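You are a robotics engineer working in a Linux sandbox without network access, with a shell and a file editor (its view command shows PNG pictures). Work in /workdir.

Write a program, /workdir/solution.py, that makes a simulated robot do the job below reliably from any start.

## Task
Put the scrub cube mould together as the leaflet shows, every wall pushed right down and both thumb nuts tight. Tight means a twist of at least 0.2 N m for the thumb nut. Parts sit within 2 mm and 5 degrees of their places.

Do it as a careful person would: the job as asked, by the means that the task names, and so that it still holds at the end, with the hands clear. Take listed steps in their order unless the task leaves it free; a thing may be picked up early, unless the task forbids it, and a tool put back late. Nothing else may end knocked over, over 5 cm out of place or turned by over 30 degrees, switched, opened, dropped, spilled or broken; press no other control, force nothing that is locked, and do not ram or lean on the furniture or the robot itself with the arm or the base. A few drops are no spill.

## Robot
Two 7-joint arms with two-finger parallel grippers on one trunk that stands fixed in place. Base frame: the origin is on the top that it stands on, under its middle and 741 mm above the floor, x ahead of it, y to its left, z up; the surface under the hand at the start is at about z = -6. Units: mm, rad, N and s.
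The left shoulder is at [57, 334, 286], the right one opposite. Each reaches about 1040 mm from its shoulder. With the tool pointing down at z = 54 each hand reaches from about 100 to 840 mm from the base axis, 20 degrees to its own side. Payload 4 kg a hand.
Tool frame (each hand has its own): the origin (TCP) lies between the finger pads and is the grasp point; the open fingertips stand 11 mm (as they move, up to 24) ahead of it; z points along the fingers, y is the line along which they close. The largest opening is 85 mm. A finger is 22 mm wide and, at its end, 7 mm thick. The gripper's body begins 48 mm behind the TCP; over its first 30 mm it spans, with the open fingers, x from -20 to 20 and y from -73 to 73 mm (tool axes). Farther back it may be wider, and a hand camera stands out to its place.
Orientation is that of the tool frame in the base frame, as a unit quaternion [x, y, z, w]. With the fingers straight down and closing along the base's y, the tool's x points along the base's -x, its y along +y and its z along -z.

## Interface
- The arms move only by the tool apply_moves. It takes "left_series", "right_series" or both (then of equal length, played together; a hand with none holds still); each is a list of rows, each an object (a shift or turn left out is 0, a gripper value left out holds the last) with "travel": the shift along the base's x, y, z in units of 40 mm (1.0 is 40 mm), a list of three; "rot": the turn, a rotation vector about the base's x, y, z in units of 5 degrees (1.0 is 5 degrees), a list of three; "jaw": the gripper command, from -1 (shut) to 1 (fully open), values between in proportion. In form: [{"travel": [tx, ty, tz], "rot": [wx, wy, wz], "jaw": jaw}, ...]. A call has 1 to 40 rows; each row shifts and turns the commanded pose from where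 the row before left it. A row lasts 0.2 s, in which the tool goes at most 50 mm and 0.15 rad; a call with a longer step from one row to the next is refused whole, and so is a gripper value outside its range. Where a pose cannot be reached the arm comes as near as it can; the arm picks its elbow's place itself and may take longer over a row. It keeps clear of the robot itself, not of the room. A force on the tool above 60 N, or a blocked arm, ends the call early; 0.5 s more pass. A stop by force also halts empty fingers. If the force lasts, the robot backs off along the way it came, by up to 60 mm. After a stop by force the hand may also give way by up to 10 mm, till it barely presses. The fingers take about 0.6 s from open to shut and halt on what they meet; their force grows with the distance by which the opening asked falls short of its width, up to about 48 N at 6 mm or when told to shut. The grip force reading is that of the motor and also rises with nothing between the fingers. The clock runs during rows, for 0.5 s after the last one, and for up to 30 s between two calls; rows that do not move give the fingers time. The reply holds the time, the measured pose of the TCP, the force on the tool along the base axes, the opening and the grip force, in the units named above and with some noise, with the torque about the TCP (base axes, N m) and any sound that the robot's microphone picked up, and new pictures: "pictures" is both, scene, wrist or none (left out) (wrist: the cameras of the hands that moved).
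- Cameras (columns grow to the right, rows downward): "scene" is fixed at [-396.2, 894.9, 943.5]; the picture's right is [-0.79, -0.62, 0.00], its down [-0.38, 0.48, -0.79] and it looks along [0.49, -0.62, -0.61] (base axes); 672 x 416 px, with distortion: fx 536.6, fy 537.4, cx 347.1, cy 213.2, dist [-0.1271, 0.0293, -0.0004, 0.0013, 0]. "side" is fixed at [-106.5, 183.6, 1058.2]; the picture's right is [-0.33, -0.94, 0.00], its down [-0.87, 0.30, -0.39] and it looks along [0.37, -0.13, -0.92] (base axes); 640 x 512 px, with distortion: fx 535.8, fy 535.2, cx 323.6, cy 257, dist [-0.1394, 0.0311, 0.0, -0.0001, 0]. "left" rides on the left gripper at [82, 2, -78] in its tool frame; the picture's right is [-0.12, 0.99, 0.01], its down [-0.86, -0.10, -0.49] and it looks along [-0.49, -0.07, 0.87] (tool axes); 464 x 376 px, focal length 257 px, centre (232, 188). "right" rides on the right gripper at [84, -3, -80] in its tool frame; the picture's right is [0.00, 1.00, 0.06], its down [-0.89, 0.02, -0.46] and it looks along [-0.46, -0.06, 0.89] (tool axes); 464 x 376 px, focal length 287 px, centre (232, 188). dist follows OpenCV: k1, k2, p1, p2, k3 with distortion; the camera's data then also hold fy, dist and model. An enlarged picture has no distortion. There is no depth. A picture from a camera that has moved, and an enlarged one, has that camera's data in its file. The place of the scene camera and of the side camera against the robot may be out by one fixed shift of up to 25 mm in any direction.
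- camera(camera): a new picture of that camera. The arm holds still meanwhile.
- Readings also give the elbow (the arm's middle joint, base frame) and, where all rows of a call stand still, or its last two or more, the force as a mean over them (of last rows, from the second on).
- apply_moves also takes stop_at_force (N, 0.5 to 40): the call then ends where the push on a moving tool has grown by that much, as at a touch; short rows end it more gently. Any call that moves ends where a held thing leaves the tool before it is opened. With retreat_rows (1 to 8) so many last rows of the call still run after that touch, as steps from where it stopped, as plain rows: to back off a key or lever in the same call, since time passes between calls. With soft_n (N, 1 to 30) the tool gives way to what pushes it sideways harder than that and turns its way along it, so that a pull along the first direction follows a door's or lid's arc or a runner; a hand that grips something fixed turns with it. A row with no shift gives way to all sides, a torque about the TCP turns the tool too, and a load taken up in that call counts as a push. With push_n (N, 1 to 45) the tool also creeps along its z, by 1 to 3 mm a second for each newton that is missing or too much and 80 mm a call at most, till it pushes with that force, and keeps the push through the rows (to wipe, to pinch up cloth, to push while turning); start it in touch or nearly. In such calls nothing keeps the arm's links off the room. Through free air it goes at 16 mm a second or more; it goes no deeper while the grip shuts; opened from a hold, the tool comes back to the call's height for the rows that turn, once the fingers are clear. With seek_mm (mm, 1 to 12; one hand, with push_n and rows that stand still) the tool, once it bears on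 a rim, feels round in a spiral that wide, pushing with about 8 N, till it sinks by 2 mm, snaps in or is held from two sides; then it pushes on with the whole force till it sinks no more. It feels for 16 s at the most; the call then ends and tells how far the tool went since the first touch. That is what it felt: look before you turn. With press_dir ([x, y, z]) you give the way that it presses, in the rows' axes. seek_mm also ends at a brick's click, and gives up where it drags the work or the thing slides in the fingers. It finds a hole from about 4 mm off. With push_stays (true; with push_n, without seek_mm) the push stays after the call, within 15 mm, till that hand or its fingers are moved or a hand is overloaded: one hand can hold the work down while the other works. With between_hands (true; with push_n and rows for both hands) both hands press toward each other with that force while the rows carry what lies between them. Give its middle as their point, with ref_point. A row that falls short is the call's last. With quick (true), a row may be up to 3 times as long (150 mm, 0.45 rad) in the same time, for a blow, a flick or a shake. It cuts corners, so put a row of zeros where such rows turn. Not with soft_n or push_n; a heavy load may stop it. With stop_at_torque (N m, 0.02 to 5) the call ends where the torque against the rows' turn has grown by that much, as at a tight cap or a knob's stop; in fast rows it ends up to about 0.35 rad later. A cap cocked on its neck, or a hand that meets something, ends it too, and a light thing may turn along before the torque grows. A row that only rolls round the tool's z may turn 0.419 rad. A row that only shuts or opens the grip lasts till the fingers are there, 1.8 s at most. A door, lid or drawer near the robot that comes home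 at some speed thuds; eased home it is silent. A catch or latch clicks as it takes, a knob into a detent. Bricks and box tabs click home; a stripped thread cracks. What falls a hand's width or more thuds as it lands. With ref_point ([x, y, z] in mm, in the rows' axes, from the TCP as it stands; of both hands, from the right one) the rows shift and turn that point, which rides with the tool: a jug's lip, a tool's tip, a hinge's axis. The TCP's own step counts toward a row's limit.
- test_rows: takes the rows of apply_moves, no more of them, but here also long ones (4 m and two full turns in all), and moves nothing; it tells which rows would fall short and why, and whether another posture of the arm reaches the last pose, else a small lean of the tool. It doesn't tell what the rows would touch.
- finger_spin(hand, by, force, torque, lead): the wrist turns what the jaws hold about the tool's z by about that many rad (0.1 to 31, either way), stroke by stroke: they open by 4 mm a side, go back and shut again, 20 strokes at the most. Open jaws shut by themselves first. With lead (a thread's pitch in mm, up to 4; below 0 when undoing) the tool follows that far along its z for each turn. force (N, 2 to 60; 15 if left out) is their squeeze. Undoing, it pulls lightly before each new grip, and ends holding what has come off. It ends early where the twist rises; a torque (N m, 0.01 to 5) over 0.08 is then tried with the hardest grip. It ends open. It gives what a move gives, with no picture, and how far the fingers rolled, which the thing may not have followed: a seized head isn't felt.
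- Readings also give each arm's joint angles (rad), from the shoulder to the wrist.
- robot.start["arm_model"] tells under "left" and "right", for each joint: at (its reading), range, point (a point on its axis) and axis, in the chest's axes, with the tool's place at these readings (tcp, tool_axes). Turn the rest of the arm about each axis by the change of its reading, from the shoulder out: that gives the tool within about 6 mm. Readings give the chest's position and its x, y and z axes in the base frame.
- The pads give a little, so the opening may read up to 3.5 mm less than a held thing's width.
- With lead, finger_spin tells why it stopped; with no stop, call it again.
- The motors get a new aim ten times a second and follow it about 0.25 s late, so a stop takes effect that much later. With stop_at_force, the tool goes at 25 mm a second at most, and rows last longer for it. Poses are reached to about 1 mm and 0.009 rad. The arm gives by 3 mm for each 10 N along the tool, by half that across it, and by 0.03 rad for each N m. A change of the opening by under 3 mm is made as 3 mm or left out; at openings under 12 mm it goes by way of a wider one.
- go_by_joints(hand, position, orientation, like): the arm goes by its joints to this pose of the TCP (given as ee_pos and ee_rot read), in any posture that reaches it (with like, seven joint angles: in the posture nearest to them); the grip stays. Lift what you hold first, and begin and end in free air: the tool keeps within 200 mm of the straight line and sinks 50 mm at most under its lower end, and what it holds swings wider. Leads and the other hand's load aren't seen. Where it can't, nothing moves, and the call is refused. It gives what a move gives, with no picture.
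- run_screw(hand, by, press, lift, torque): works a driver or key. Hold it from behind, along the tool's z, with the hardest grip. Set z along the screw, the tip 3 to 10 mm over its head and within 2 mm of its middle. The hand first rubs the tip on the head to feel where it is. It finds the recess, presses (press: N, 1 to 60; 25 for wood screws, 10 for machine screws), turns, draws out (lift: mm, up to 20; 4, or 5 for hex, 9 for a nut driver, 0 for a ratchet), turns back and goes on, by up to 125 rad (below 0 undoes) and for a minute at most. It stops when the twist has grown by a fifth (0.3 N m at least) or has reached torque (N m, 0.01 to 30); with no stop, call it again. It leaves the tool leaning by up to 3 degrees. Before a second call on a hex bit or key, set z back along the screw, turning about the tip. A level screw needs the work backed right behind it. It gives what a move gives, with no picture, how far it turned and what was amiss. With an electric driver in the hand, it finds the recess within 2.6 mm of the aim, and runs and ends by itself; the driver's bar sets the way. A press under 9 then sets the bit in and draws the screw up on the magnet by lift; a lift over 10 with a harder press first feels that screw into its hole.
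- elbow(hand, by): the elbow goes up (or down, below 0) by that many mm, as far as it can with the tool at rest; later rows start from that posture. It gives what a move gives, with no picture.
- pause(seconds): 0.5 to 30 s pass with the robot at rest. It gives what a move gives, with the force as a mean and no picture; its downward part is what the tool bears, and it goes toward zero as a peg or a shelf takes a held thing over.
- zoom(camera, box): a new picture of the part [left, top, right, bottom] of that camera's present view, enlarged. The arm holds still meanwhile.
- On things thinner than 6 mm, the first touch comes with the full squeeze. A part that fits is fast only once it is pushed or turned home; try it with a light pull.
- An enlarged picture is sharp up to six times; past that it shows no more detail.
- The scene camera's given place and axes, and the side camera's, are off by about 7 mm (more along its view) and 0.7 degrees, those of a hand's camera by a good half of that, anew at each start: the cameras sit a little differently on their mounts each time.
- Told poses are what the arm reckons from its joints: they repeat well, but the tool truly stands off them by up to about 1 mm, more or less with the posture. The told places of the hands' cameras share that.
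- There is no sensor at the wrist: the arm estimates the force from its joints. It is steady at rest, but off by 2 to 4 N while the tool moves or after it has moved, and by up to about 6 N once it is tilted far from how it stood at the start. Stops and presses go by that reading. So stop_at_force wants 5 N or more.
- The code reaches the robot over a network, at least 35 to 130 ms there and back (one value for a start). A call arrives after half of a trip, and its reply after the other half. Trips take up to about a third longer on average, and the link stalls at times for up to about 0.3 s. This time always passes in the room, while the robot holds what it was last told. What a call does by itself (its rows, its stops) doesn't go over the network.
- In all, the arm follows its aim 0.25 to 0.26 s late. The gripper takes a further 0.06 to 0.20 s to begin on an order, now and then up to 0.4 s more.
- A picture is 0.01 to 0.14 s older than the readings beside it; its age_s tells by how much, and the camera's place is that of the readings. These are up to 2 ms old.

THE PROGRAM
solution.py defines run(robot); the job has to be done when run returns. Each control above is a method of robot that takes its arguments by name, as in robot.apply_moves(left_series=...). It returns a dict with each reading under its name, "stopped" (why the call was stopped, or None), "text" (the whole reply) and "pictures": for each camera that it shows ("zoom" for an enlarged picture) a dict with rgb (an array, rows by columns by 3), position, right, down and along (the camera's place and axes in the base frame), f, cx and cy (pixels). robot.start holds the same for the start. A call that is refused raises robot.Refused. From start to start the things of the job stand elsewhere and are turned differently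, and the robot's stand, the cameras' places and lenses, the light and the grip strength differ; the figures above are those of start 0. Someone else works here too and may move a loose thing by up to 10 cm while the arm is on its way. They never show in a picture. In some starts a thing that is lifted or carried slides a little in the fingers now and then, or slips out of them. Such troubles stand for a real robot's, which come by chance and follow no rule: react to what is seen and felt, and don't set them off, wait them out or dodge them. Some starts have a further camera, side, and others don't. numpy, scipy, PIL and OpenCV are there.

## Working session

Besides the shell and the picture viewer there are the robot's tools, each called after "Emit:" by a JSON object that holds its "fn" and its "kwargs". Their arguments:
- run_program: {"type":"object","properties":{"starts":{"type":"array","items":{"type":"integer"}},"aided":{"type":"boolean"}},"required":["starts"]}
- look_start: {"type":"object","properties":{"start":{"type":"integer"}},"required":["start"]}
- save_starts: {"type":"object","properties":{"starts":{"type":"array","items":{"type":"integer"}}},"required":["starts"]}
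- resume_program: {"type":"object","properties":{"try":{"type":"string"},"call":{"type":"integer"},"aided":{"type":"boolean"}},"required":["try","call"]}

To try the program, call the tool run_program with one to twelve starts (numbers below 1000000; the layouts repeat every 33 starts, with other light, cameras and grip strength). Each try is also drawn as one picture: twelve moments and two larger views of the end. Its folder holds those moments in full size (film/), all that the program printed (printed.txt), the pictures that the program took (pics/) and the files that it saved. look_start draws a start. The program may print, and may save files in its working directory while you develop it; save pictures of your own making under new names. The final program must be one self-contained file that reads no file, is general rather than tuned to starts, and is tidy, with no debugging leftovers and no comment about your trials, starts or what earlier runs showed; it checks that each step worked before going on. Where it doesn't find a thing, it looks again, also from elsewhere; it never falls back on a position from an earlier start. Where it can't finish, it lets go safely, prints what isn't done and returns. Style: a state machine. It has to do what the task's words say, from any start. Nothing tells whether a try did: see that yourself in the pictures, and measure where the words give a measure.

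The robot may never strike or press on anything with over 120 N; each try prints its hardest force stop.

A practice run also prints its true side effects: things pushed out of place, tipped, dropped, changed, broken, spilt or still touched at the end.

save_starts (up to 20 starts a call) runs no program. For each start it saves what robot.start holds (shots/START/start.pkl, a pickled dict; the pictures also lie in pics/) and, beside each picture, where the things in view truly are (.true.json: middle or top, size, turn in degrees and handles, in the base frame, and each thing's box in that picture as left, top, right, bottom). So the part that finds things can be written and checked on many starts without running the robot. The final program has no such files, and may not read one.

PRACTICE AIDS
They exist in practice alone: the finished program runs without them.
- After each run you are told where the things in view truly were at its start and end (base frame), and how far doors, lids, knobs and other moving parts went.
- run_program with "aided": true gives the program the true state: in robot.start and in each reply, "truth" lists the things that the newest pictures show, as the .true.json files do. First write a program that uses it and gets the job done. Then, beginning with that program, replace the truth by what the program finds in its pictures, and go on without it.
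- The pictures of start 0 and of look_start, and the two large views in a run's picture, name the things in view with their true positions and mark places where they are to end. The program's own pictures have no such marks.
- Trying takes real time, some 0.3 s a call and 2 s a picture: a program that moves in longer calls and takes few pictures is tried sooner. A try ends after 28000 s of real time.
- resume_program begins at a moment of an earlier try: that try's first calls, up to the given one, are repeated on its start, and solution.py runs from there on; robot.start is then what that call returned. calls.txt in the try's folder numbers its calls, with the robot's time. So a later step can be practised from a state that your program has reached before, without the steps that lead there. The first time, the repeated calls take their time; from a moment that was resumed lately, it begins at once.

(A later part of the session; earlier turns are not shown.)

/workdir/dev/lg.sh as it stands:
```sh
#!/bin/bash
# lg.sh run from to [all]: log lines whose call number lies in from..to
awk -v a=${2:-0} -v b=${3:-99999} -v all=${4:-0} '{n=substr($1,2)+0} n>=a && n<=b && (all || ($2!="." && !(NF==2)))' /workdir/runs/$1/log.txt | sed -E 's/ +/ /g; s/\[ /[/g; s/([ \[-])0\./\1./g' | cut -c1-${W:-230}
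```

```bash
cd /workdir && W=150 dev/lg.sh 026_start114 530 700 | grep -v "^\[[0-9|]*\] align"; cat src/h_plan.py
```

```text
[534|91] touch [-.4 -.06 12.14]
[535|91] pushed [-.7 -1.26 3.44] {'seek_mm': 4}
[544|93] check thumb nut .86 [.2 .7 4.8] 1.39 mould [212. -62. 15.] 133.03
[550|94] last look .81 76 [.53 -2.33 .25] .01
[554|94] stroke 120 5.06
[602|94] twist .3 False 120 [1.4 -1. 1.4]
[606|94] twist .3 False 120 [-.1 5.1 -.7]
[610|94] twist .3 False 120 [-.7 6.7 1.1]
[614|94] twist .3 False 120 [-.9 9.1 1. ]
[618|94] twist .3 False 120 [.7 -14.8 1. ]
[622|94] twist .3 False 120 [1.8 -9.9 .7]
[626|94] twist .3 False 120 [-2.2 2.7 -.3]
[630|94] twist .3 False 120 [-2.9 7.1 -2.4]
[634|94] twist .3 False 120 [1.8 1.9 -.1]
[638|94] twist .3 False 120 [1.3 2.7 -.4]
[642|94] twist .3 False 120 [.3 4.9 -.3]
[646|94] twist .3 False 120 [-1.4 -7.7 .3]
[650|94] twist .3 False 120 [1.4 -8.8 .1]
[654|94] twist .3 False 120 [1. -.6 .1]
[658|94] twist .3 False 120 [-.2 3.9 -.6]
[662|94] twist .3 False 120 [-.8 6.9 -.4]
[668|95] stops 0 (np.float64(0.3218617333836633), np.float64(0.11838024769469341))
[672|95] twist .3 False 12 [1.2 1.2 .6]
[676|95] twist .3 False 12 [1. .6 -.1]
[680|95] twist .3 False 12 [.5 -.4 -.2]
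[684|95] twist .3 False 12 [-.8 -.6 -.1]
[684|95] TROUBLE the nut is not tight yet
[694|97] check thumb nut .0 [. -. 4.9] .0 mould [198. -70.9 14.9] -54.99
[694|97] TROUBLE the nut has not stayed on its stud
[695|97] inspect [254.51 -151.48 70.65]
from g_scene import *  # DEV


# ------------------------------------------------------------------- grips

PAD_DEPTH = 10.0    # from the fingertip to the middle of the pad's end


def tilt_cost(rise):
    """What it costs to work with a tool whose z has this upward part."""
    return np.where(rise < -0.45, 4 * (1 + rise), np.inf)


class Grips:
    """Ways to hold a part across one width: tool frames in the part's frame, and what each one costs."""

    def __init__(self, part, width, play, attitudes, pads):
        self.width, self.opening = width, width + play
        back = shift(0, 0, PAD_DEPTH - tip_of(width))
        frames = np.array([shift(*pad[:3]) @ attitude @ back for pad in pads for attitude in attitudes])
        room = clearance(self.sweep(frames), part.boxes(), 6).min(1)
        for slip in (-3, 3):
            room *= clearance(hand_at(shift(slip, 0, 0) @ frames, width - 16)[:, :2], part.boxes()).max(1) < -2.2
        self.frames = frames[room > 1]
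        self.costs = np.repeat([pad[3] for pad in pads], len(attitudes))[room > 1] + 2 / room[room > 1]
        ups, heights = np.split(part.resting_frames()[:, :, 2].reshape(-1, 4).T, [3])
        lowest = (corners_of(hand_at(self.frames, self.opening)) @ ups).min((1, 2)) + heights
        to_table = tilt_cost(self.frames[:, :3, 2] @ ups) + 4 * (1 - ups[2])
        self.regrip_costs = 8 + to_table.min(1, initial=10, where=lowest > 0)

    def sweep(self, frames):
        """Boxes round the hand as it comes to each frame."""
        return np.concatenate([hand_at(frames @ shift(0, 0, -back), self.opening) for back in (0, 20, 45)], -3)


def across_edges(height, thickness, askew, beyond):
    """The width and the attitudes of grips on a plate's two long edges, whose pads reach so far beyond its back."""
    cosine, sine = np.cos(rad(askew)), np.sin(rad(askew))
    attitudes = []
    for roll, lean, flip in product({askew, -askew, 180 + askew, 180 - askew}, range(-40, 41, 10), (0, 180)):
        corner = PAD_DEPTH * np.cos(rad(lean)) + 11 * abs(np.sin(rad(lean)))
        depth = (height * sine + thickness * cosine) / 2 + beyond - corner
        attitudes.append(spin(X, roll - 90) @ shift(0, 0, depth) @ spin(Y, lean) @ spin(Z, flip))
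    return height * cosine + thickness * sine, attitudes


@cache
def grips_for(shape, size):
    """All grips on a shape. A pad is given by the place of its end's middle, and a cost."""
    about_y = [spin(Y, angle) for angle in range(0, 360, 10)]
    across_y = [attitude @ spin(Z, flip) for attitude in about_y for flip in (0, 180)]
    if shape is NUT:
        width, top = 2 * NUT_RADIUS * size, NUT_HEIGHT * size
        all_round = np.array([spin(Z, twist) @ attitude for twist in range(0, 360, 30) for attitude in about_y])
        kinds = [(width, all_round, [(0, 0, top + rise, cost) for rise, cost in ((-5.5, 0.2), (-2.5, 0), (1.5, 0.3))]),
                 (width, all_round @ shift(0, 0, -5), [(0, 0, top - 5.5, 0.6)])]
    else:
        (end, face, _), top = shape.boxes[:, 1].max(0) * size, (48 if shape in (SIDE, LONG) else RIM) * size
        face = min(face, 4 * size)
        xs = [x * size for x in (18, 33, 42, 50, 68) if x * size < end - 5] + [end - 4, end + 4]
        xs += [0] + [-x for x in xs]
        on_faces = [(x, 0, z, 0.02 * abs(x) + 0.1 * (PAD_DEPTH - depth))
                    for x in xs for depth in (PAD_DEPTH, 2) for z in (top - depth, depth)]
        if shape is CROSS:
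            on_faces += [(0, 0, top + 16 * size + rise, cost) for rise, cost in ((-3, -0.5), (0, 0))]
        kinds = [(2 * face, across_y, on_faces)]
        for askew, beyond in product((0, 10), (-1.4, -0.8, 6)):
            kinds.append((*across_edges(top, 2 * face, askew, beyond),
                          [(x, 0, top / 2, 1 + 0.01 * abs(x) + 0.1 * askew - min(beyond, 0))
                           for x in xs if abs(x) > 30 * size]))
        on_tab = {END: [(0, y, top + rise, 0.03 * (y + 3 * rise - 9)) for y in (17, 20, 24, 28) for rise in (-3, 1, 4, 6)],
                  CROSS: [(0, y, top + rise, 0.15 * (rise + abs(y))) for y in (-6, 0, 6) for rise in (12.5, 16, 19)]}
        if shape in on_tab:
            kinds.append((32 * size, spin(Z, 90) @ across_y, on_tab[shape]))
    part = Thing(shape, pose(), size)
    return [Grips(part, width, play, attitudes, pads) for width, attitudes, pads in kinds for play in (12, 7)]


# ---------------------------------------------------------------- planning

# The arms keep low over the far side of the table, and off the robot's trunk and shoulders.
KEEP_OUT = place(pose(), [[(380, -2000, 605), (900, 2000, 900)], [(640, -2000, 0), (900, 2000, 900)],
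                          [(-300, 640, 0), (190, 2000, 330)], [(-105, -34, 50), (62, 34, 108)],
                          [(-60, -25, 100), (18, 30, 300)], [(-300, -60, 300), (0, 150, 900)],
                          [(8, 278, -20), (112, 382, 6)], [(8, -382, -20), (112, -278, 6)]]
                 + rod(0, 0, 54, -20, 50) + rod(60, 330, 49, 0, 335) + rod(60, -330, 49, 0, 335))
CLUTTER = 80.0      # nothing but the leaflet stands higher than this over the table
CARRY_HEIGHT = CLUTTER + 22
STANDOFF = 60.0
STROKES = (120, 80, 45)     # degrees by which the wrist turns a nut at a time, as the room allows


class Grasp:
    """One arm's grip on one part."""

    def __init__(self, cost, arm, part, grips, index):
        self.cost, self.arm, self.part, self.grips = cost, arm, part, grips
        self.grip, self.width, self.opening = grips.frames[index], grips.width, grips.opening
        self.troubles = 0       # how often something has gone wrong with the part in this grasp


class Planner:
    """Chooses grips and takes the arms through free air."""

    def __init__(self, arms, scene):
        self.arms, self.scene = arms, scene
        self.rests = {arm: arm.postures(tool_down((280, 600 * arm.side, 240), 170 * arm.side))[0][0] for arm in arms}

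    def other(self, arm):
        return self.arms[arm is self.arms[0]]

    def obstacles(self, arm, posture=None, floor=0.0, but=None):
        """What an arm must not touch, with the other arm as it is or in the given posture."""
        other, scene = self.other(arm), self.scene
        ground = [[(-500, -2000, -100), (900, 2000, scene.table + floor)]]
        if not scene.leaflet:
            ground.append([(440, -2000, 0), (900, 2000, 200)])
        return joined([KEEP_OUT, place(pose(), ground), boxes_of(scene.things(), but),
                       *other.body(other.joints if posture is None else posture, shoulder=True)])

    def travel(self, arm, posture):
        if arm.effort(posture) > 0.01:
            arm.travel(posture, self.obstacles(arm, floor=CLUTTER))

    def go(self, arm, frame):
        for caution in (1.0, 0.3):
            q, good = arm.postures(frame, self.obstacles(arm), caution)
            if good[0]:
                return self.travel(arm, q[0])
        raise Trouble(f"the {arm.name} arm cannot reach its goal")

    def park(self, arm):
        if gap(arm.tool, arm.kinematics.frames(self.rests[arm])[0])[0] > 10:
            self.travel(arm, self.rests[arm])

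    def standoff(self, frames):
        """The tool frames drawn back along the fingers till the hand is over everything."""
        lowest = corners_of(hand_at(frames, 40))[..., 2].min((-1, -2))
        back = np.maximum((self.scene.table + CARRY_HEIGHT - lowest) / np.maximum(-frames[..., 2, 2], 0.4), STANDOFF)
        result = frames.copy()
        result[..., :3, 3] -= back[..., None] * frames[..., :3, 2]
        return result

    def way_cost(self, arm, ways, opening, obstacles):
        """What it costs to pass through each row of tool frames: more where it is narrow, endless where it is barred."""
        room, last = np.full(len(ways), 6.0), None
        for frames in np.swapaxes(ways, 0, 1):
            alive = room > 0.5
            if alive.any():
                room[alive] = np.minimum(room[alive], clearance(hand_at(frames[alive], opening), obstacles, 6).min(1))
            alive, q = room > 0.5, np.zeros((len(ways), 7))
            if alive.any():
                q[alive], good = arm.postures(frames[alive], obstacles)
                room[alive] *= good & (last is None or np.abs(q - last)[alive].max(1) < 1.2)
            last = q
        return np.where(room > 0.5, 2 / np.maximum(room, 0.5), np.inf)

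    def work_cost(self, arm, frames, opening, swing=(), but=None):
        """What it costs to come to each tool frame, to lift from it and to roll the tool by each `swing` there."""
        cost = tilt_cost(frames[:, 2, 2])
        frames = frames[np.isfinite(cost)]
        ways = [frames, frames @ shift(0, 0, -20), self.standoff(frames), shift(0, 0, CARRY_HEIGHT) @ frames,
                shift(0, 0, 20) @ frames] + [frames @ spin(Z, angle) for angle in swing]
        obstacles = self.obstacles(arm, self.rests[self.other(arm)], but=but)
        cost[np.isfinite(cost)] += self.way_cost(arm, np.stack(ways, 1), opening, obstacles)
        return cost

    def seat_costs(self, arm, seat, grips, opening):
        """What it costs to set a part into its seat: a row for each grip, a column for each way round."""
        frames = shift(0, 0, 5 * (seat.shape is NUT)) @ seat.frames(self.scene.mould) @ grips[:, None]
        return self.work_cost(arm, frames.reshape(-1, 4, 4), opening).reshape(frames.shape[:2])

    def choose_spin(self, nut, seat):
        """The best grasp from straight above on a nut that stands on its stud, and the stroke that it has room for."""
        grips, options = grips_for(NUT, nut.size)[0], []
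        upright = np.nonzero(grips.frames[:, 2, 3] > grips.frames[:, 2, 3].max() - 0.01)[0]
        frames = seat.frames(self.scene.mould)[0] @ grips.frames[upright]
        for arm, stroke in product(self.arms, STROKES):
            swing = np.array([-1, -2, -1, 1, 2]) * stroke / 4
            costs = grips.costs[upright] + self.work_cost(arm, frames, grips.opening, swing) + 120 / stroke
            options.append((Grasp(costs.min(), arm, nut, grips, upright[costs.argmin()]), stroke))
        grasp, stroke = min(options, key=lambda option: option[0].cost)
        if grasp.cost == np.inf:
            raise Trouble("no hand has room to turn the nut")
        return grasp, stroke

    def choose_grasp(self, parts, seat, whim):
        """The best way to pick up one of the parts for the seat, or None. `whim` lets other ways win now and then."""
        best, mould = None, self.scene.mould
        over_mould = place(mould.frame, [np.array([(-115, -60, 0), (115, 60, 100)]) * mould.size])
        for part in parts:
            spare = 40.0 * (clearance(part.boxes(), over_mould).min() > 0)
            for grips, arm in product(grips_for(part.shape, part.size), self.arms):
                costs = spare + grips.costs + self.work_cost(arm, part.frame @ grips.frames, grips.opening, but=part)
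                costs += whim * CHANCE.random(len(costs))
                costs[costs >= (best.cost if best else np.inf)] = np.inf
                open_ = np.isfinite(costs)
                onward = self.seat_costs(arm, seat, grips.frames[open_], grips.opening).min(1)
                costs[open_] += np.minimum(onward, grips.regrip_costs[open_])
                if costs.min() < (best.cost if best else np.inf):
                    best = Grasp(costs.min(), arm, part, grips, costs.argmin())
        return best

    def choose_push(self, part, count=2000):
        """An arm, and the two tool frames between which its shut fingers push a part toward free table."""
        others = joined([KEEP_OUT, boxes_of(self.scene.things(), but=part)])
        points = CHANCE.choice(part.points(), count) - CHANCE.uniform(2.3, 4, (count, 1)) * Z
        ways = unit(CHANCE.normal(size=(count, 3)) * (1, 1, 0))
        lengths = np.outer(CHANCE.uniform(25, 110, count), (0, 0.05, 0.2, 0.4, 0.6, 0.8, 1))
        room = np.array([[clearance(part.boxes() + np.outer((0, 0, 0, length, 0), way), others, 25).min() for length in row]
                         for way, row in zip(ways, lengths)])
        levers = np.abs(np.cross(points - part.middle(), ways)[:, 2])
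        astray = np.abs((part.middle() + lengths[:, -1:] * ways)[:, :2] - (300, 0)) - (140, 550)
        costs = 0.1 * levers - 0.3 * room[:, -1] - 0.01 * lengths[:, -1] + 0.2 * np.maximum(astray, 0).sum(1)
        free = np.nonzero(room.min(1) > np.minimum(room[:, 0], 0) - 1)[0]
        frames = np.reshape([tool_down(points[i] + length * ways[i], *attitude) @ shift(0, 0, -tip_of(0))
                             for i, attitude in zip(free, CHANCE.integers((0, -2), (24, 3), (count, 2)) * 15)
                             for length in (-20, *lengths[i, 2:] - 8)], (-1, 6, 4, 4))
        costs = np.array([costs[free] + np.max([self.work_cost(arm, frames[:, k], 0, but=part if k else None)
                                                for k in range(6)], 0) for arm in self.arms])
        if not np.isfinite(costs).any():
            raise Trouble(f"no hand reaches the {part.shape.kind}")
        arm, best = np.unravel_index(costs.argmin(), costs.shape)
        return self.arms[arm], frames[best, 0], frames[best, -1]

    def choose_rest(self, held, seat):
        """The frame in which to leave a held part on free table, so that a new grip gets it nearer to its seat."""
        arm, shape, size, options = held.arm, held.part.shape, held.part.size, []
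        obstacles = joined([KEEP_OUT, boxes_of(self.scene.things())])
        spots = grid((200, 441), (-300, 401), 30, self.scene.table)
        for ways, tipping in zip(held.part.resting_frames(), shape.rests.values()):
            lying = ways[(ways @ held.grip)[:, 2, 2].argmin()]
            frames = np.array([shift(*spot) @ spin(Z, yaw) @ lying for spot in spots for yaw in CHANCE.uniform(0, 360, 12)])
            room = clearance(place(frames @ spin(X, tipping / 2), shape.boxes * size), obstacles, 60).min(1)
            frames, room = frames[room > 25], room[room > 25]
            costs = self.work_cost(arm, shift(0, 0, 3) @ frames @ inv(arm.hold), held.opening)
            costs += 60 / room + CHANCE.random(len(room))
            for i in np.argsort(costs)[:min(6, np.isfinite(costs).sum())]:
                onward = self.choose_grasp([Thing(shape, frames[i] @ spin(X, tipping), size)], seat, 0)
                options.append((costs[i] + abs(tipping) / 20 + (onward.cost if onward else 99), frames[i]))
        if not options:
            raise Trouble(f"there is no place to lay the {shape.kind} down")
        return min(options, key=lambda option: option[0])[1]

    def choose_handover(self, held, seat, whim):
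        """The other arm's grasp on a held part, and the part's frame in the air for the handover; else None."""
        giver, taker, part = held.arm, self.other(held.arm), held.part
        grip, options = inv(giver.hold), []
        for grips in grips_for(part.shape, part.size):
            room = clearance(grips.sweep(grips.frames), held.grips.sweep(grip), 30).min(1)
            room *= grips.frames[:, :3, 2] @ grip[:3, 2] > -0.3
            costs = grips.costs + np.where(room > 3, 60 / np.maximum(room, 1), np.inf) + whim * CHANCE.random(len(room))
            costs[np.isfinite(costs)] += self.seat_costs(taker, seat, grips.frames[np.isfinite(costs)], grips.opening).min(1)
            options += [Grasp(costs[i], taker, part, grips, i) for i in np.argsort(costs)[:6] if costs[i] < np.inf]
        for grasp in sorted(options, key=lambda option: option.cost):
            frame = self.meeting_frame({giver: grip, taker: grasp.grip})
            if frame is not None:
                return grasp, frame
        return None

    def meeting_frame(self, grips):
        """A frame in the air at which both arms can hold a part by their grips, or None."""
        frames = np.tile(np.eye(4), (10000, 1, 1))
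        frames[:, :3, :3] = Rotation.from_quat(CHANCE.normal(size=(len(frames), 4))).as_matrix()
        frames[:, :3, 3] = CHANCE.uniform((260, -60, 150), (340, 60, 220), (len(frames), 3))
        costs = frames[:, 2, 3] / 200
        for arm, grip in grips.items():
            costs += 3 * norm((frames @ grip)[:, :3, 2] - unit(np.array([0, -arm.side, -1.0])), axis=1) ** 2
        frames = frames[np.argsort(costs)[:200]]
        good, bodies = True, []
        for arm, grip in grips.items():
            ways = np.stack([frames @ grip, frames @ grip @ shift(0, 0, -2 * STANDOFF)], 1)
            obstacles = self.obstacles(arm, self.rests[self.other(arm)], CLUTTER)
            obstacles[:, 4] += 20
            good &= np.isfinite(self.way_cost(arm, ways, WIDE_OPEN, obstacles))
            bodies.append(arm.links(arm.postures(ways[:, 0])[0]))
        return next((frames[i] for i in np.nonzero(good)[0] if clearance(bodies[0][i], bodies[1][i]).min() >= 30), None)

    def views_of(self, arm, points, distance, radius, count):
        """Pictures of some points and what lies round them, from several sides."""
        if not self.other(arm).load:
            self.park(self.other(arm))
        if not arm.load:
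            arm.set_jaws(WIDE_OPEN)
        target, screens = points.mean(0), self.obstacles(arm)
        q, _, sights = arm.vantages(target, distance, self.obstacles(arm, floor=CLUTTER))
        costs, views = 6 * np.maximum(sights[:, 2] + 0.8, 0) + 0.5 * CHANCE.random(len(q)), []
        costs += [4 * hidden(points, target - distance * sight, screens).mean() for sight in sights]
        for _ in range(count + 3 if len(q) else 0):
            best = (costs + arm.effort(q)).argmin()
            costs += 5 * np.maximum(0.65 - norm(sights - sights[best], axis=1), 0)
            with suppress(NoWay):
                self.travel(arm, q[best])
                views.append(arm.look(np.r_[points, target + np.insert(circle(0, 0, radius, 8), 2, 0, 1)]))
            if len(views) == count:
                return views
        raise Trouble(f"the {arm.name} arm cannot get a view")
```

```bash
cd /workdir && cat dev/dbg.py | head -70; W=200 dev/lg.sh 026_start114 594 626 1
```

```text
import pickle, time
np.set_printoptions(precision=2, suppress=True, linewidth=200)
DEBUG = dict(n=0, tag='')
def record(link, control, arguments, reply):
    if control in ('camera', 'zoom'):
        p = list(reply['pictures'].values())[0]
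        last = {k: v for k, v in link.readings.items() if k not in ('pictures', 'truth', 'arm_model', 'text')}
        if DEBUG['n'] == 0:
            pickle.dump(link.robot.start, open('start.pkl', 'wb'))
        pickle.dump(dict(pic=p, hand=arguments['camera'], last=last, truth=reply.get('truth')), open(f"r{DEBUG['n']:03d}_{DEBUG['tag']}.pkl", 'wb'))
        DEBUG['n'] += 1
    elif control != 'pause':
        h = arguments.get('hand') or ('left' if 'left_series' in arguments else 'right')
        o = {k: v for k, v in arguments.items() if k not in ('hand', 'left_series', 'right_series', 'like', 'orientation', 'position')}
        extra = [l[:300] for l in reply.get('text', '').split('\n') if l and not l.startswith(('left', 'right', 'chest', 'clock'))]
        dq = np.abs(np.array(reply[h + '_joint angles']) - arguments['like']).max().round(2) if 'like' in arguments else ''
        note('   .', control[:5], h[0], reply.get('clock'), o, reply.get(h + '_ee_pos'), 'F', reply.get(h + '_force'), 'Tz', reply.get(h + '_wrist_torque', [0] * 3)[2], 'w', reply.get(h + '_gripper_width'), dq, *extra)
    DEBUG['calls'] = DEBUG.get('calls', 0) + 1
def note(*a):
    with open('log.txt', 'a') as f:
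        print(f"[{DEBUG.get('calls', 0)}|{DEBUG['n']}]", *[round(float(v), 2) if isinstance(v, (float, np.floating)) else v for v in a], file=f)
RESUME = None
STOP = -1
class Enough(Exception): pass
import io, base64, zlib
def _named():
    g = globals()
    d = {k: v for k, v in g.items() if isinstance(v, (type, Shape))}
    d.update({f'seat{i}': v for i, v in enumerate(SEATS)}); d.update({f'board{i}': v for i, v in enumerate(BOARDS)})
    d.update({'state' + v.name: v for v in State})
    return d
def checkpoint(job, state):
    note(state.name); DEBUG['tag'] = state.name.lower().replace('_', '')
    ids = {id(v): k for k, v in _named().items()}; ids[id(job.link.robot)] = 'robot'; ids[id(job.overview)] = 'list'
    ids[id(job.link.readings.get('pictures'))] = 'list'
    if job.grasp: ids[id(job.grasp.grips)] = ('grips', PARTS.index(job.part.shape), float(job.part.size), grips_for(job.part.shape, job.part.size).index(job.grasp.grips))
    f = io.BytesIO(); p = pickle.Pickler(f); p.persistent_id = lambda o: ids.get(id(o)) if o is not None else None
    p.dump((job, state, CHANCE.bit_generator.state))
    open(f"job_{DEBUG.get('calls', 0):04d}_{state.name}.z", 'wb').write(zlib.compress(f.getvalue()))
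    if len(job.seats) <= STOP: raise Enough
def thaw(data, robot):
    names = _named(); names['robot'] = robot
    u = pickle.Unpickler(io.BytesIO(zlib.decompress(data))); u.persistent_load = lambda k: [] if k == 'list' else grips_for(PARTS[k[1]], k[2])[:k[3] + 1][-1] if k[0] == 'grips' else names[k]
    job, state, CHANCE.bit_generator.state = u.load()
    for a in job.arms: a.__dict__.setdefault('trail', deque(maxlen=8))
    job.__dict__.setdefault('fumbles', 0)
    if job.grasp: job.grasp.__dict__.setdefault('troubles', 0)
    return job, state
def resume(robot):
    job, state = thaw(base64.b64decode(RESUME), robot)
    note('resumed', job.link.readings['clock'], robot.start.get('clock'))
    state = globals().get('tweak', lambda j, s: s)(job, state)
    with suppress(Enough):
        job.run(state)
[594|94] . apply l 1230.5 {} [146.5, 5.5, 88.7] F [-1.2, -1.4, -2.4] Tz -.02 w 36.0 
[595|94] . apply l 1234.7 {} [147.9, 5.3, 88.5] F [-.3, -2.4, -1.8] Tz -.08 w 36.0 
[596|94] . apply l 1235.9 {} [147.9, 5.2, 88.6] F [.0, -2.8, -1.3] Tz -.09 w 27.6 
[597|94] . apply l 1241.3 {'stop_at_torque': .5} [147.4, 2.7, 88.0] F [-.6, -6.5, -2.9] Tz -.07 w 27.6 
[598|94] . apply l 1242.8 {} [147.3, 2.8, 87.9] F [-.5, .0, -3.2] Tz -.06 w 36.0 
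[599|94] . apply l 1247.0 {} [147.6, 11.1, 90.2] F [1.9, -3.3, -3.2] Tz .06 w 36.4 
[600|94] . apply l 1248.2 {} [150.3, 8.9, 90.8] F [5.7, -5.9, -3.1] Tz .05 w 27.3 
[601|94] . apply l 1253.6 {'stop_at_torque': .30000000000000004} [146.3, 9.0, 90.5] F [-1.5, -9.3, -1.2] Tz .07 w 27.3 
[602|94] twist .3 False 120 [1.4 -1. 1.4]
[602|94] . apply l 1255.1 {} [146.4, 9.0, 90.4] F [-.7, -1.5, -1.8] Tz .07 w 36.0 
[603|94] . apply l 1259.3 {} [144.3, 14.1, 88.7] F [-.8, -2.5, -2.6] Tz -.05 w 36.0 
[604|94] . apply l 1260.5 {} [145.2, 13.4, 88.8] F [.3, -3.9, -1.7] Tz -.03 w 27.3 
[605|94] . apply l 1266.7 {'stop_at_torque': .30000000000000004} [144.8, 15.1, 88.4] F [3.3, -1.2, -2.4] Tz .03 w 27.3 
[606|94] twist .3 False 120 [-.1 5.1 -.7]
[606|94] . apply l 1267.7 {} [143.8, 15.0, 88.2] F [-.1, -2.0, -.1] Tz .03 w 36.0 
[607|94] . apply l 1272.0 {} [145.8, 9.3, 90.1] F [-1.1, -2.6, -1.5] Tz -.08 w 36.0 
[608|94] . apply l 1273.2 {} [143.3, 11.8, 90.5] F [-4.9, 2.4, 1.0] Tz .02 w 27.3 
[609|94] . apply l 1278.6 {'stop_at_torque': .30000000000000004} [144.2, 16.7, 90.2] F [-5.0, 10.6, 5.0] Tz .01 w 27.3 
[610|94] twist .3 False 120 [-.7 6.7 1.1]
[610|94] . apply l 1280.0 {} [144.2, 16.7, 90.1] F [-.9, -2.5, .3] Tz -.02 w 36.0 
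[611|94] . apply l 1284.2 {} [143.5, 5.6, 89.6] F [-2.4, 4.0, 1.4] Tz .07 w 36.8 
[612|94] . apply l 1285.5 {} [140.3, 8.3, 90.3] F [-13.9, 9.3, 6.5] Tz .09 w 28.0 
[613|94] . apply l 1291.3 {'stop_at_torque': .30000000000000004} [144.0, 19.1, 90.1] F [-6.0, 26.9, 14.5] Tz .07 w 28.0 
[614|94] twist .3 False 120 [-.9 9.1 1. ]
[614|94] . apply l 1293.1 {} [143.4, 16.4, 89.7] F [-.9, -.7, -2.1] Tz .06 w 36.8 
[615|94] . apply l 1297.4 {} [143.3, .7, 88.8] F [-9.1, 8.8, 3.5] Tz -.01 w 37.4 
[616|94] . apply l 1298.6 {} [139.8, 4.3, 90.0] F [-16.8, 14.1, 10.0] Tz .01 w 27.3 
[617|94] . apply l 1306.0 {'stop_at_torque': .30000000000000004} [145.6, -4.8, 90.1] F [-5.5, -.8, 2.2] Tz -.07 w 27.3 
[618|94] twist .3 False 120 [.7 -14.8 1. ]
[618|94] . apply l 1307.6 {} [146.0, -5.1, 90.1] F [-1.1, -.5, -2.0] Tz .01 w 36.0 
[619|94] . apply l 1311.8 {} [149.3, 2.4, 89.3] F [3.3, -10.4, -1.9] Tz .03 w 36.8 
[620|94] . apply l 1313.1 {} [150.3, 1.8, 90.2] F [6.3, -11.3, .2] Tz .04 w 27.6 
[621|94] . apply l 1318.9 {'stop_at_torque': .30000000000000004} [146.7, .1, 89.8] F [.5, -13.2, -.3] Tz .08 w 27.6 
[622|94] twist .3 False 120 [1.8 -9.9 .7]
[622|94] . apply l 1320.3 {} [146.8, .1, 89.8] F [-.7, -.7, -4.0] Tz .06 w 36.0 
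[623|94] . apply l 1324.5 {} [147.9, 13.3, 88.4] F [4.2, -8.0, -1.7] Tz .11 w 36.8 
[624|94] . apply l 1325.6 {} [149.9, 11.5, 89.2] F [6.5, -11.4, -.3] Tz .08 w 27.3 
[625|94] . apply l 1331.0 {'stop_at_torque': .30000000000000004} [142.7, 12.7, 88.8] F [-2.3, -10.1, 1.5] Tz -.04 w 27.3 
[626|94] twist .3 False 120 [-2.2 2.7 -.3]
[626|94] . apply l 1332.4 {} [142.7, 12.7, 88.7] F [.7, -2.2, -1.9] Tz -.07 w 36.0 
```

```bash
cd /workdir && ls runs/026_start114 | grep -v "^job_\|^view\|pkl" | head; ls runs/026_start114/film; W=200 dev/lg.sh 026_start106 495 660 | grep -v "align"
```

```text
calls.txt
film
film.png
log.txt
pics
printed.txt
solution.py
00_0s.png
01_51s.png
02_113s.png
03_238s.png
04_375s.png
05_532s.png
06_829s.png
07_1143s.png
08_1415s.png
09_1654s.png
10_2063s.png
11_2383s.png
[503|87] check thumb nut .94 [-.4 .3 6.3] .42 mould [209. 40.3 18.3] 79.49
[506|88] last look .85 76 [-.27 -.1 .4 ] .01
[510|88] stroke 120 6.66
[578|88] twist .3 False 120 [.3 .1 -.2]
[582|88] twist .3 False 120 [.1 .1 -.7]
[586|88] twist .3 False 120 [-.7 -.6 -.2]
[590|88] twist .3 False 120 [-.5 -.1 -.3]
[594|88] twist .3 True 25 [.1 -.3 -.5]
[598|88] twist .3 True 6 [-.4 -.2 .2]
[602|88] twist .5 True 14 [.5 .4 .7]
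[610|90] stops 1 (np.float64(0.4773358506211203), np.float64(0.13104654499261437))
[614|90] twist .3 True 0 [-1.1 .4 .1]
[618|90] twist .3 True 0 [-.2 1.1 .2]
[622|90] twist .3 True 0 [-.7 .2 .3]
[626|90] twist .3 True 1 [.3 .5 .3]
[635|92] check thumb nut .0 [. -. 6.1] 0 mould [193.4 47.2 18.4] -110.61
[635|92] TROUBLE the thumb nut does not sit in its place
[642|94] check thumb nut .89 [.3 -.2 -.3] .6 mould [192.5 47.2 18.9] -110.64
[647|95] last look .8 76 [.33 1.21 -.7 ] .0
[651|95] stroke 120 -1.05
[655|95] twist .3 True 25 [-.3 -2.5 -.2]
[659|95] twist .3 True 8 [2.5 .2 .1]
```

```bash
cd /workdir && W=130 dev/lg.sh 026_start106 0 482 | grep "check\|twist\|stops\|stroke"; W=150 dev/lg.sh 026_start114 548 574 1
```

```text
[129|35] check side wall .83 [-.1 -.3 .1] .06 mould [213.6 42.6 19. ] 76.87
[155|40] check side wall .91 [-.1 -.2 -.8] .16 mould [213.3 41.4 19.6] 76.94
[181|45] check long divider .93 [-. -.5 -.7] .55 mould [213.3 41.3 19.8] 76.93
[207|50] check cross divider .82 [-.4 .1 -1.1] .25 mould [213.2 41.1 19.5] 76.87
[233|55] check cross divider .88 [-.9 .5 -1.6] .21 mould [213.4 41.6 19.1] 76.86
[259|60] check cross divider .81 [-.4 .9 -.9] .36 mould [213.1 41.1 19.4] 76.84
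[285|65] check end wall .77 [-.4 .1 -.5] .29 mould [213.9 40.8 19.2] 76.78
[314|70] check end wall .9 [-.2 .8 -.2] .24 mould [213.2 40.5 18.7] 77.18
[352|78] check thumb nut .91 [. .3 5.9] 2.01 mould [212.8 40.6 18.5] 77.08
[359|79] stroke 120 6.17
[423|79] twist .3 False 120 [.2 .4 -.1]
[427|79] twist .3 False 121 [.2 .4 -.1]
[431|79] twist .3 False 120 [-.4 -.3 -.3]
[435|79] twist .3 False 120 [.2 .7 -.2]
[439|79] twist .3 False 120 [.2 .3 -.6]
[443|79] twist .3 True 37 [.7 -1.8 -.2]
[447|79] twist .3 True 2 [.1 .4 -.3]
[451|79] twist .5 True 13 [.5 .3 . ]
[453|80] stops 1 (np.float64(3.3548835274708604), np.float64(2.321572590396762))
[457|80] twist .3 True 0 [.2 .3 -.3]
[461|80] twist .3 True 1 [.4 .2 -.2]
[465|80] twist .3 True 1 [-.5 .3 -.2]
[469|80] twist .3 True 1 [-.3 .3 -.1]
[478|82] check thumb nut .93 [-.2 .3 -.5] 1.19 mould [209.2 40.6 18.6] 79.32
[550|94] last look .81 76 [.53 -2.33 .25] .01
[550|94] . apply l 1104.0 {} [145.2, 9.9, 154.1] F [-.2, -.7, -.1] Tz .05 w 40.2 
[551|94] . apply l 1105.0 {} [145.5, 7.2, 129.0] F [-2.8, -4.0, -.8] Tz .14 w 40.2 
[552|94] . apply l 1107.0 {'stop_at_force': 12} [145.5, 8.5, 94.0] F [-.2, -.7, .4] Tz .09 w 40.2 
[553|94] . apply l 1108.2 {} [145.3, 7.6, 94.3] F [-.4, -5.4, .0] Tz .02 w 27.6 
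[554|94] SCREW
[554|94] stroke 120 5.06
[554|94] . apply l 1109.3 {} [145.6, 8.7, 94.1] F [-.6, -1.8, -1.5] Tz .03 w 36.4 
[555|94] . apply l 1111.7 {} [144.1, 8.7, 88.6] F [-.7, -1.3, -2.0] Tz .04 w 36.4 
[556|94] . apply l 1112.9 {} [145.6, 7.3, 89.0] F [1.6, -2.6, -1.4] Tz .02 w 27.6 
[557|94] . apply l 1118.3 {'stop_at_torque': .5} [145.2, 7.8, 88.5] F [3.7, -2.8, -1.6] Tz -.05 w 27.6 
[558|94] . apply l 1119.4 {} [144.2, 9.1, 88.3] F [-.1, -1.0, -1.4] Tz -.04 w 36.0 
[559|94] . apply l 1123.6 {} [143.9, 9.0, 88.6] F [-.9, -2.1, -.6] Tz -.04 w 36.0 
[560|94] . apply l 1124.8 {} [145.3, 7.5, 89.0] F [2.8, -3.2, -2.1] Tz .0 w 28.0 
[561|94] . apply l 1130.2 {'stop_at_torque': .5} [145.0, 7.8, 88.6] F [.8, -4.3, -3.2] Tz .0 w 28.0 
[562|94] . apply l 1131.3 {} [144.0, 8.7, 88.6] F [-.9, -.9, -.8] Tz -.06 w 36.4 
[563|94] . apply l 1135.5 {} [144.0, 10.5, 88.6] F [-.5, -1.5, -1.2] Tz -.08 w 36.4 
[564|94] . apply l 1136.7 {} [146.0, 8.6, 88.9] F [2.4, -5.7, -1.0] Tz -.1 w 28.0 
[565|94] . apply l 1142.6 {'stop_at_torque': .5} [145.0, 7.3, 88.6] F [-.3, -6.4, -2.8] Tz -.01 w 27.6 
[566|94] . apply l 1144.2 {} [145.0, 7.3, 88.5] F [.5, -.7, -2.0] Tz .0 w 36.4 
[567|94] . apply l 1148.5 {} [144.2, 12.9, 88.3] F [.8, -1.5, -.6] Tz .11 w 36.4 
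[568|94] . apply l 1149.7 {} [146.3, 9.8, 89.1] F [2.9, -6.3, -1.6] Tz .02 w 27.3 
[569|94] . apply l 1155.1 {'stop_at_torque': .5} [144.9, 8.8, 88.6] F [1.1, -6.7, -2.3] Tz -.02 w 27.3 
[570|94] . apply l 1156.6 {} [144.9, 8.8, 88.5] F [-.2, -.9, -2.3] Tz -.03 w 36.0 
[571|94] . apply l 1160.8 {} [144.3, 14.6, 88.7] F [-1.2, -2.1, 1.1] Tz -.03 w 36.0 
[572|94] . apply l 1162.4 {} [146.4, 12.2, 88.9] F [3.2, -4.4, -2.7] Tz -.12 w 27.3 
[573|94] . apply l 1167.8 {'stop_at_torque': .5} [144.6, 10.5, 88.6] F [1.3, -8.5, -2.0] Tz .01 w 27.3 
[574|94] . apply l 1169.3 {} [144.5, 10.9, 88.5] F [.5, -3.2, -3.6] Tz -.01 w 36.0 
```

```bash
cd /workdir && for r in runs/021_* runs/026_*; do echo -n "${r#runs/}: "; grep "\] check" $r/log.txt | sed -E 's/.*check ([a-z]+) .*mould \[ *([-0-9.]+) +([-0-9.]+) +[-0-9.]+ *\] ([-0-9.]+)/\1 \2 \3 \4/' | awk '{if(NR>1){d=sqrt(($2-x)^2+($3-y)^2); a=($4-h+450)%180-90; if(d>2||a>1||a<-1) printf "%s#%d:%.0fmm/%.0f° ", $1,NR,d,a}; x=$2;y=$3;h=$4} END{print ""}'; done
```

```text
021_start0: 
021_start1: thumb#10:4mm/-2° 
021_start13: 
021_start14: 
021_start25: thumb#11:3mm/-1° thumb#12:3mm/-3° 
021_start26: thumb#10:3mm/-1° thumb#12:7mm/-5° 
021_start3: long#3:4mm/0° end#7:4mm/-1° thumb#11:2mm/0° thumb#12:19mm/-13° 
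021_start9: 
026_start106: thumb#10:4mm/2° thumb#12:17mm/-10° thumb#14:56mm/-33° 
026_start107: end#8:6mm/0° thumb#13:5mm/-2° 
026_start109: 
026_start110: thumb#12:14mm/-7° 
026_start114: side#2:2mm/-0° cross#4:3mm/0° cross#5:3mm/-0° thumb#9:2mm/0° thumb#13:17mm/-8° 
026_start115: thumb#10:7mm/-1° thumb#12:3mm/-2° 
026_start116: 
026_start117: 
```

```bash
cd /workdir && cat src/a_geom.py; cat dev/t26.py | head -50; cat dev/sol.py
```

```text
from collections import Counter, deque
from contextlib import suppress
from enum import Enum
from functools import cache, cached_property
from itertools import product

import cv2
import numpy as np
from scipy.sparse.csgraph import dijkstra
from scipy.spatial.transform import Rotation

# ---------------------------------------------------------------- geometry

HANDS = ("left", "right")
X, Y, Z = np.eye(3)
CHANCE = np.random.default_rng(0)
rad, deg, norm, inv = np.radians, np.degrees, np.linalg.norm, np.linalg.inv


def unit(v):
    return v / np.maximum(norm(v, axis=-1, keepdims=True), 1e-12)


def turn(vector):
    """Rotation matrices of rotation vectors."""
    return Rotation.from_rotvec(vector).as_matrix()


def turn_of(matrix):
    """Rotation vectors of rotation matrices."""
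    return Rotation.from_matrix(matrix).as_rotvec()


def pose(rotation=None, position=(0, 0, 0)):
    result = np.eye(4)
    if rotation is not None:
        result[:3, :3] = rotation
    result[:3, 3] = position
    return result


def shift(x, y, z):
    return pose(None, (x, y, z))


def spin(axis, degrees):
    return pose(turn(axis * rad(degrees)))


def apply(frame, points):
    return np.asarray(points, float) @ frame[:3, :3].T + frame[:3, 3]


def moved(frame, vector):
    """The frame shifted along the base's axes."""
    return pose(frame[:3, :3], frame[:3, 3] + vector)


def gap(a, b):
    """Distance (mm) and angle (degrees) between two frames."""
    return norm(a[:3, 3] - b[:3, 3]), deg(norm(turn_of(a[:3, :3] @ b[:3, :3].T)))


def heading(vector):
    return deg(np.arctan2(vector[1], vector[0]))


def tool_down(position, yaw=0.0, lean=0.0):
    """A tool pose whose camera faces `yaw`; a positive lean makes it look more steeply down."""
    return pose(turn(Z * rad(yaw)) @ np.diag([-1.0, 1.0, -1.0]) @ turn(Y * rad(lean)), position)


def place(frames, boxes):
    """Boxes, given by two corners, set into frames. Each becomes five rows: axes, middle, half sizes."""
    frames, boxes = np.asarray(frames), np.asarray(boxes, float)
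    axes = np.swapaxes(frames[..., :3, :3], -1, -2)
    result = np.zeros(frames.shape[:-2] + (len(boxes), 5, 3))
    result[..., :3, :] = axes[..., None, :, :]
    result[..., 3, :] = boxes.mean(1) @ axes + frames[..., None, :3, 3]
    result[..., 4, :] = np.abs(boxes[:, 1] - boxes[:, 0]) / 2
    return result


def corners_of(boxes):
    signs = np.array([(x, y, z) for x in (-1, 1) for y in (-1, 1) for z in (-1, 1)])
    return boxes[..., 3:4, :] + (signs * boxes[..., 4:, :]) @ boxes[..., :3, :]


def joined(box_sets):
    return np.concatenate([np.zeros((0, 5, 3))] + list(box_sets))


def clearance(movers, obstacles, enough=30.0):
    """For each moving box, its distance from the nearest obstacle, up to `enough`."""
    flat = movers.reshape(-1, 5, 3)
    result = np.full(len(flat), float(enough))
    extents = [np.einsum("nij,ni->nj", np.abs(b[:, :3]), b[:, 4]) for b in (flat, obstacles)]
    apart = np.abs(flat[:, None, 3] - obstacles[:, 3]) - extents[0][:, None] - extents[1]
    i, j = np.nonzero((apart < enough).all(2))
    a, b = flat[i], obstacles[j]
    crossed = unit(np.cross(a[:, :3, None], b[:, None, :3]).reshape(-1, 9, 3) + 1e-9)
    axes = np.concatenate([a[:, :3], b[:, :3], crossed], 1)
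    spans = np.concatenate([(a[:, 3] - b[:, 3])[:, None], a[:, :3] * a[:, 4, :, None], b[:, :3] * b[:, 4, :, None]], 1)
    lengths = np.abs(axes @ spans.transpose(0, 2, 1))
    np.minimum.at(result, i, (lengths[..., 0] - lengths[..., 1:].sum(2)).max(1))
    return result.reshape(movers.shape[:-2])


def hidden(points, eye, boxes):
    """Which points a box hides from the eye."""
    start = np.einsum("bij,bj->bi", boxes[:, :3], eye - boxes[:, 3])
    ray = ((points - eye) @ boxes[:, :3].reshape(-1, 3).T).reshape(len(points), len(boxes), 3) + 1e-9
    middle, half = -start / ray, (boxes[:, 4] - 0.1) / np.abs(ray)
    enter, leave = (middle - half).max(2), (middle + half).min(2)
    return ((enter < leave) & (enter > 0) & (enter < 1)).any(1)
from t25 import *
D=pickle.load(open('/workdir/dev/drops.pkl','rb'))
def ev(d):
    i,n,k,t,F=d; J,part=setup(n,k); part.frame=F; P=J.planner; seat=SEATS[k]
    g=P.choose_grasp([part],seat,0); r='NONE'
    if g:
        J.scene.loose.remove(part); g.arm.load,g.arm.hold=part,inv(g.grip); r='ok'
        if not np.isfinite(P.seat_costs(g.arm,seat,g.grip[None],g.opening)).any():
            r='hand' if part.shape not in (END,NUT) and P.choose_handover(g,seat,0) else 'lay'
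            if r=='lay':
                try: P.choose_rest(g,seat)
                except Trouble: r='NOREST'
    return r,f'{i}:{part.shape.kind[:4]} t{t:.1f} up{F[2,2]:.1f} z{part.middle()[2]-J.scene.table:.0f}'
if __name__=='__main__':
    sel=[d for d in D if len(sys.argv)<2 or str(d[0]) in sys.argv[1:]]
    R=Pool(2).map(ev,sel,1); print(Counter(r for r,_ in R))
    for k in ('hand','lay','NOREST','NONE'): print(k,'; '.join(s for r,s in R if r==k))
"""from sol import * : the debug build's names, with notes going to the screen."""
import sys,os,glob,subprocess,time; os.environ['OMP_NUM_THREADS']='1'
sys.path[:0]=['/workdir/dev','/tmp/solbuild']; os.makedirs('/tmp/solbuild',exist_ok=True)
open('/tmp/solbuild/solmod.py','w').write('\n\n'.join(''.join(l for l in open(f) if not l.rstrip().endswith('# DEV')) for f in ['/workdir/src/a_geom.py','/workdir/dev/dbg.py']+sorted(glob.glob('/workdir/src/[b-y]_*.py'))))
import solmod; from solmod import *; from mont import mont
solmod.note=lambda *a:print(*[round(float(v),2) if isinstance(v,(float,np.floating)) else v for v in a])
def job_at(run,call,state=''):
    f=[f for f in sorted(glob.glob(f'/workdir/runs/{run}/job_*{state}.z')) if int(f.split('job_')[1][:4])<=call][-1]
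    return thaw(open(f,'rb').read(),None)[0]
def pic(run,i): return pickle.load(open(glob.glob(f'/workdir/runs/{run}/r{i:03d}_*.pkl')[0],'rb'))
def view_at(run,i,job):
    d=pic(run,i); return View(d['pic'],job.arms[HANDS.index(d['hand'])].camera,d['last'][d['hand']+'_gripper_width'])
def bgr(run,i): return np.ascontiguousarray(pic(run,i)['pic']['rgb'][...,::-1])
def overlay(view,things,blockers=(),scale=2):
    im=cv2.resize(np.clip(view.image[...,::-1],0,255).astype(np.uint8),None,fx=scale,fy=scale,interpolation=cv2.INTER_CUBIC)
    def dot(u,c): cv2.circle(im,tuple(np.round(((u+.5)*scale-.5)*16).astype(int).tolist()),20,c,-1,cv2.LINE_AA,4)
    for t in things:
        b=[*blockers,boxes_of(things,t)]; m=Match(t,view,1,b)
        for u in m._visible(b)[1]: dot(u,(0,0,255))
        for u,e in zip(view.project(t.at(m.model)),m.misses()):
            if abs(e)<max(.8,.3/view.grain(t.middle())): dot(u,(0,255,0))
    return im
```

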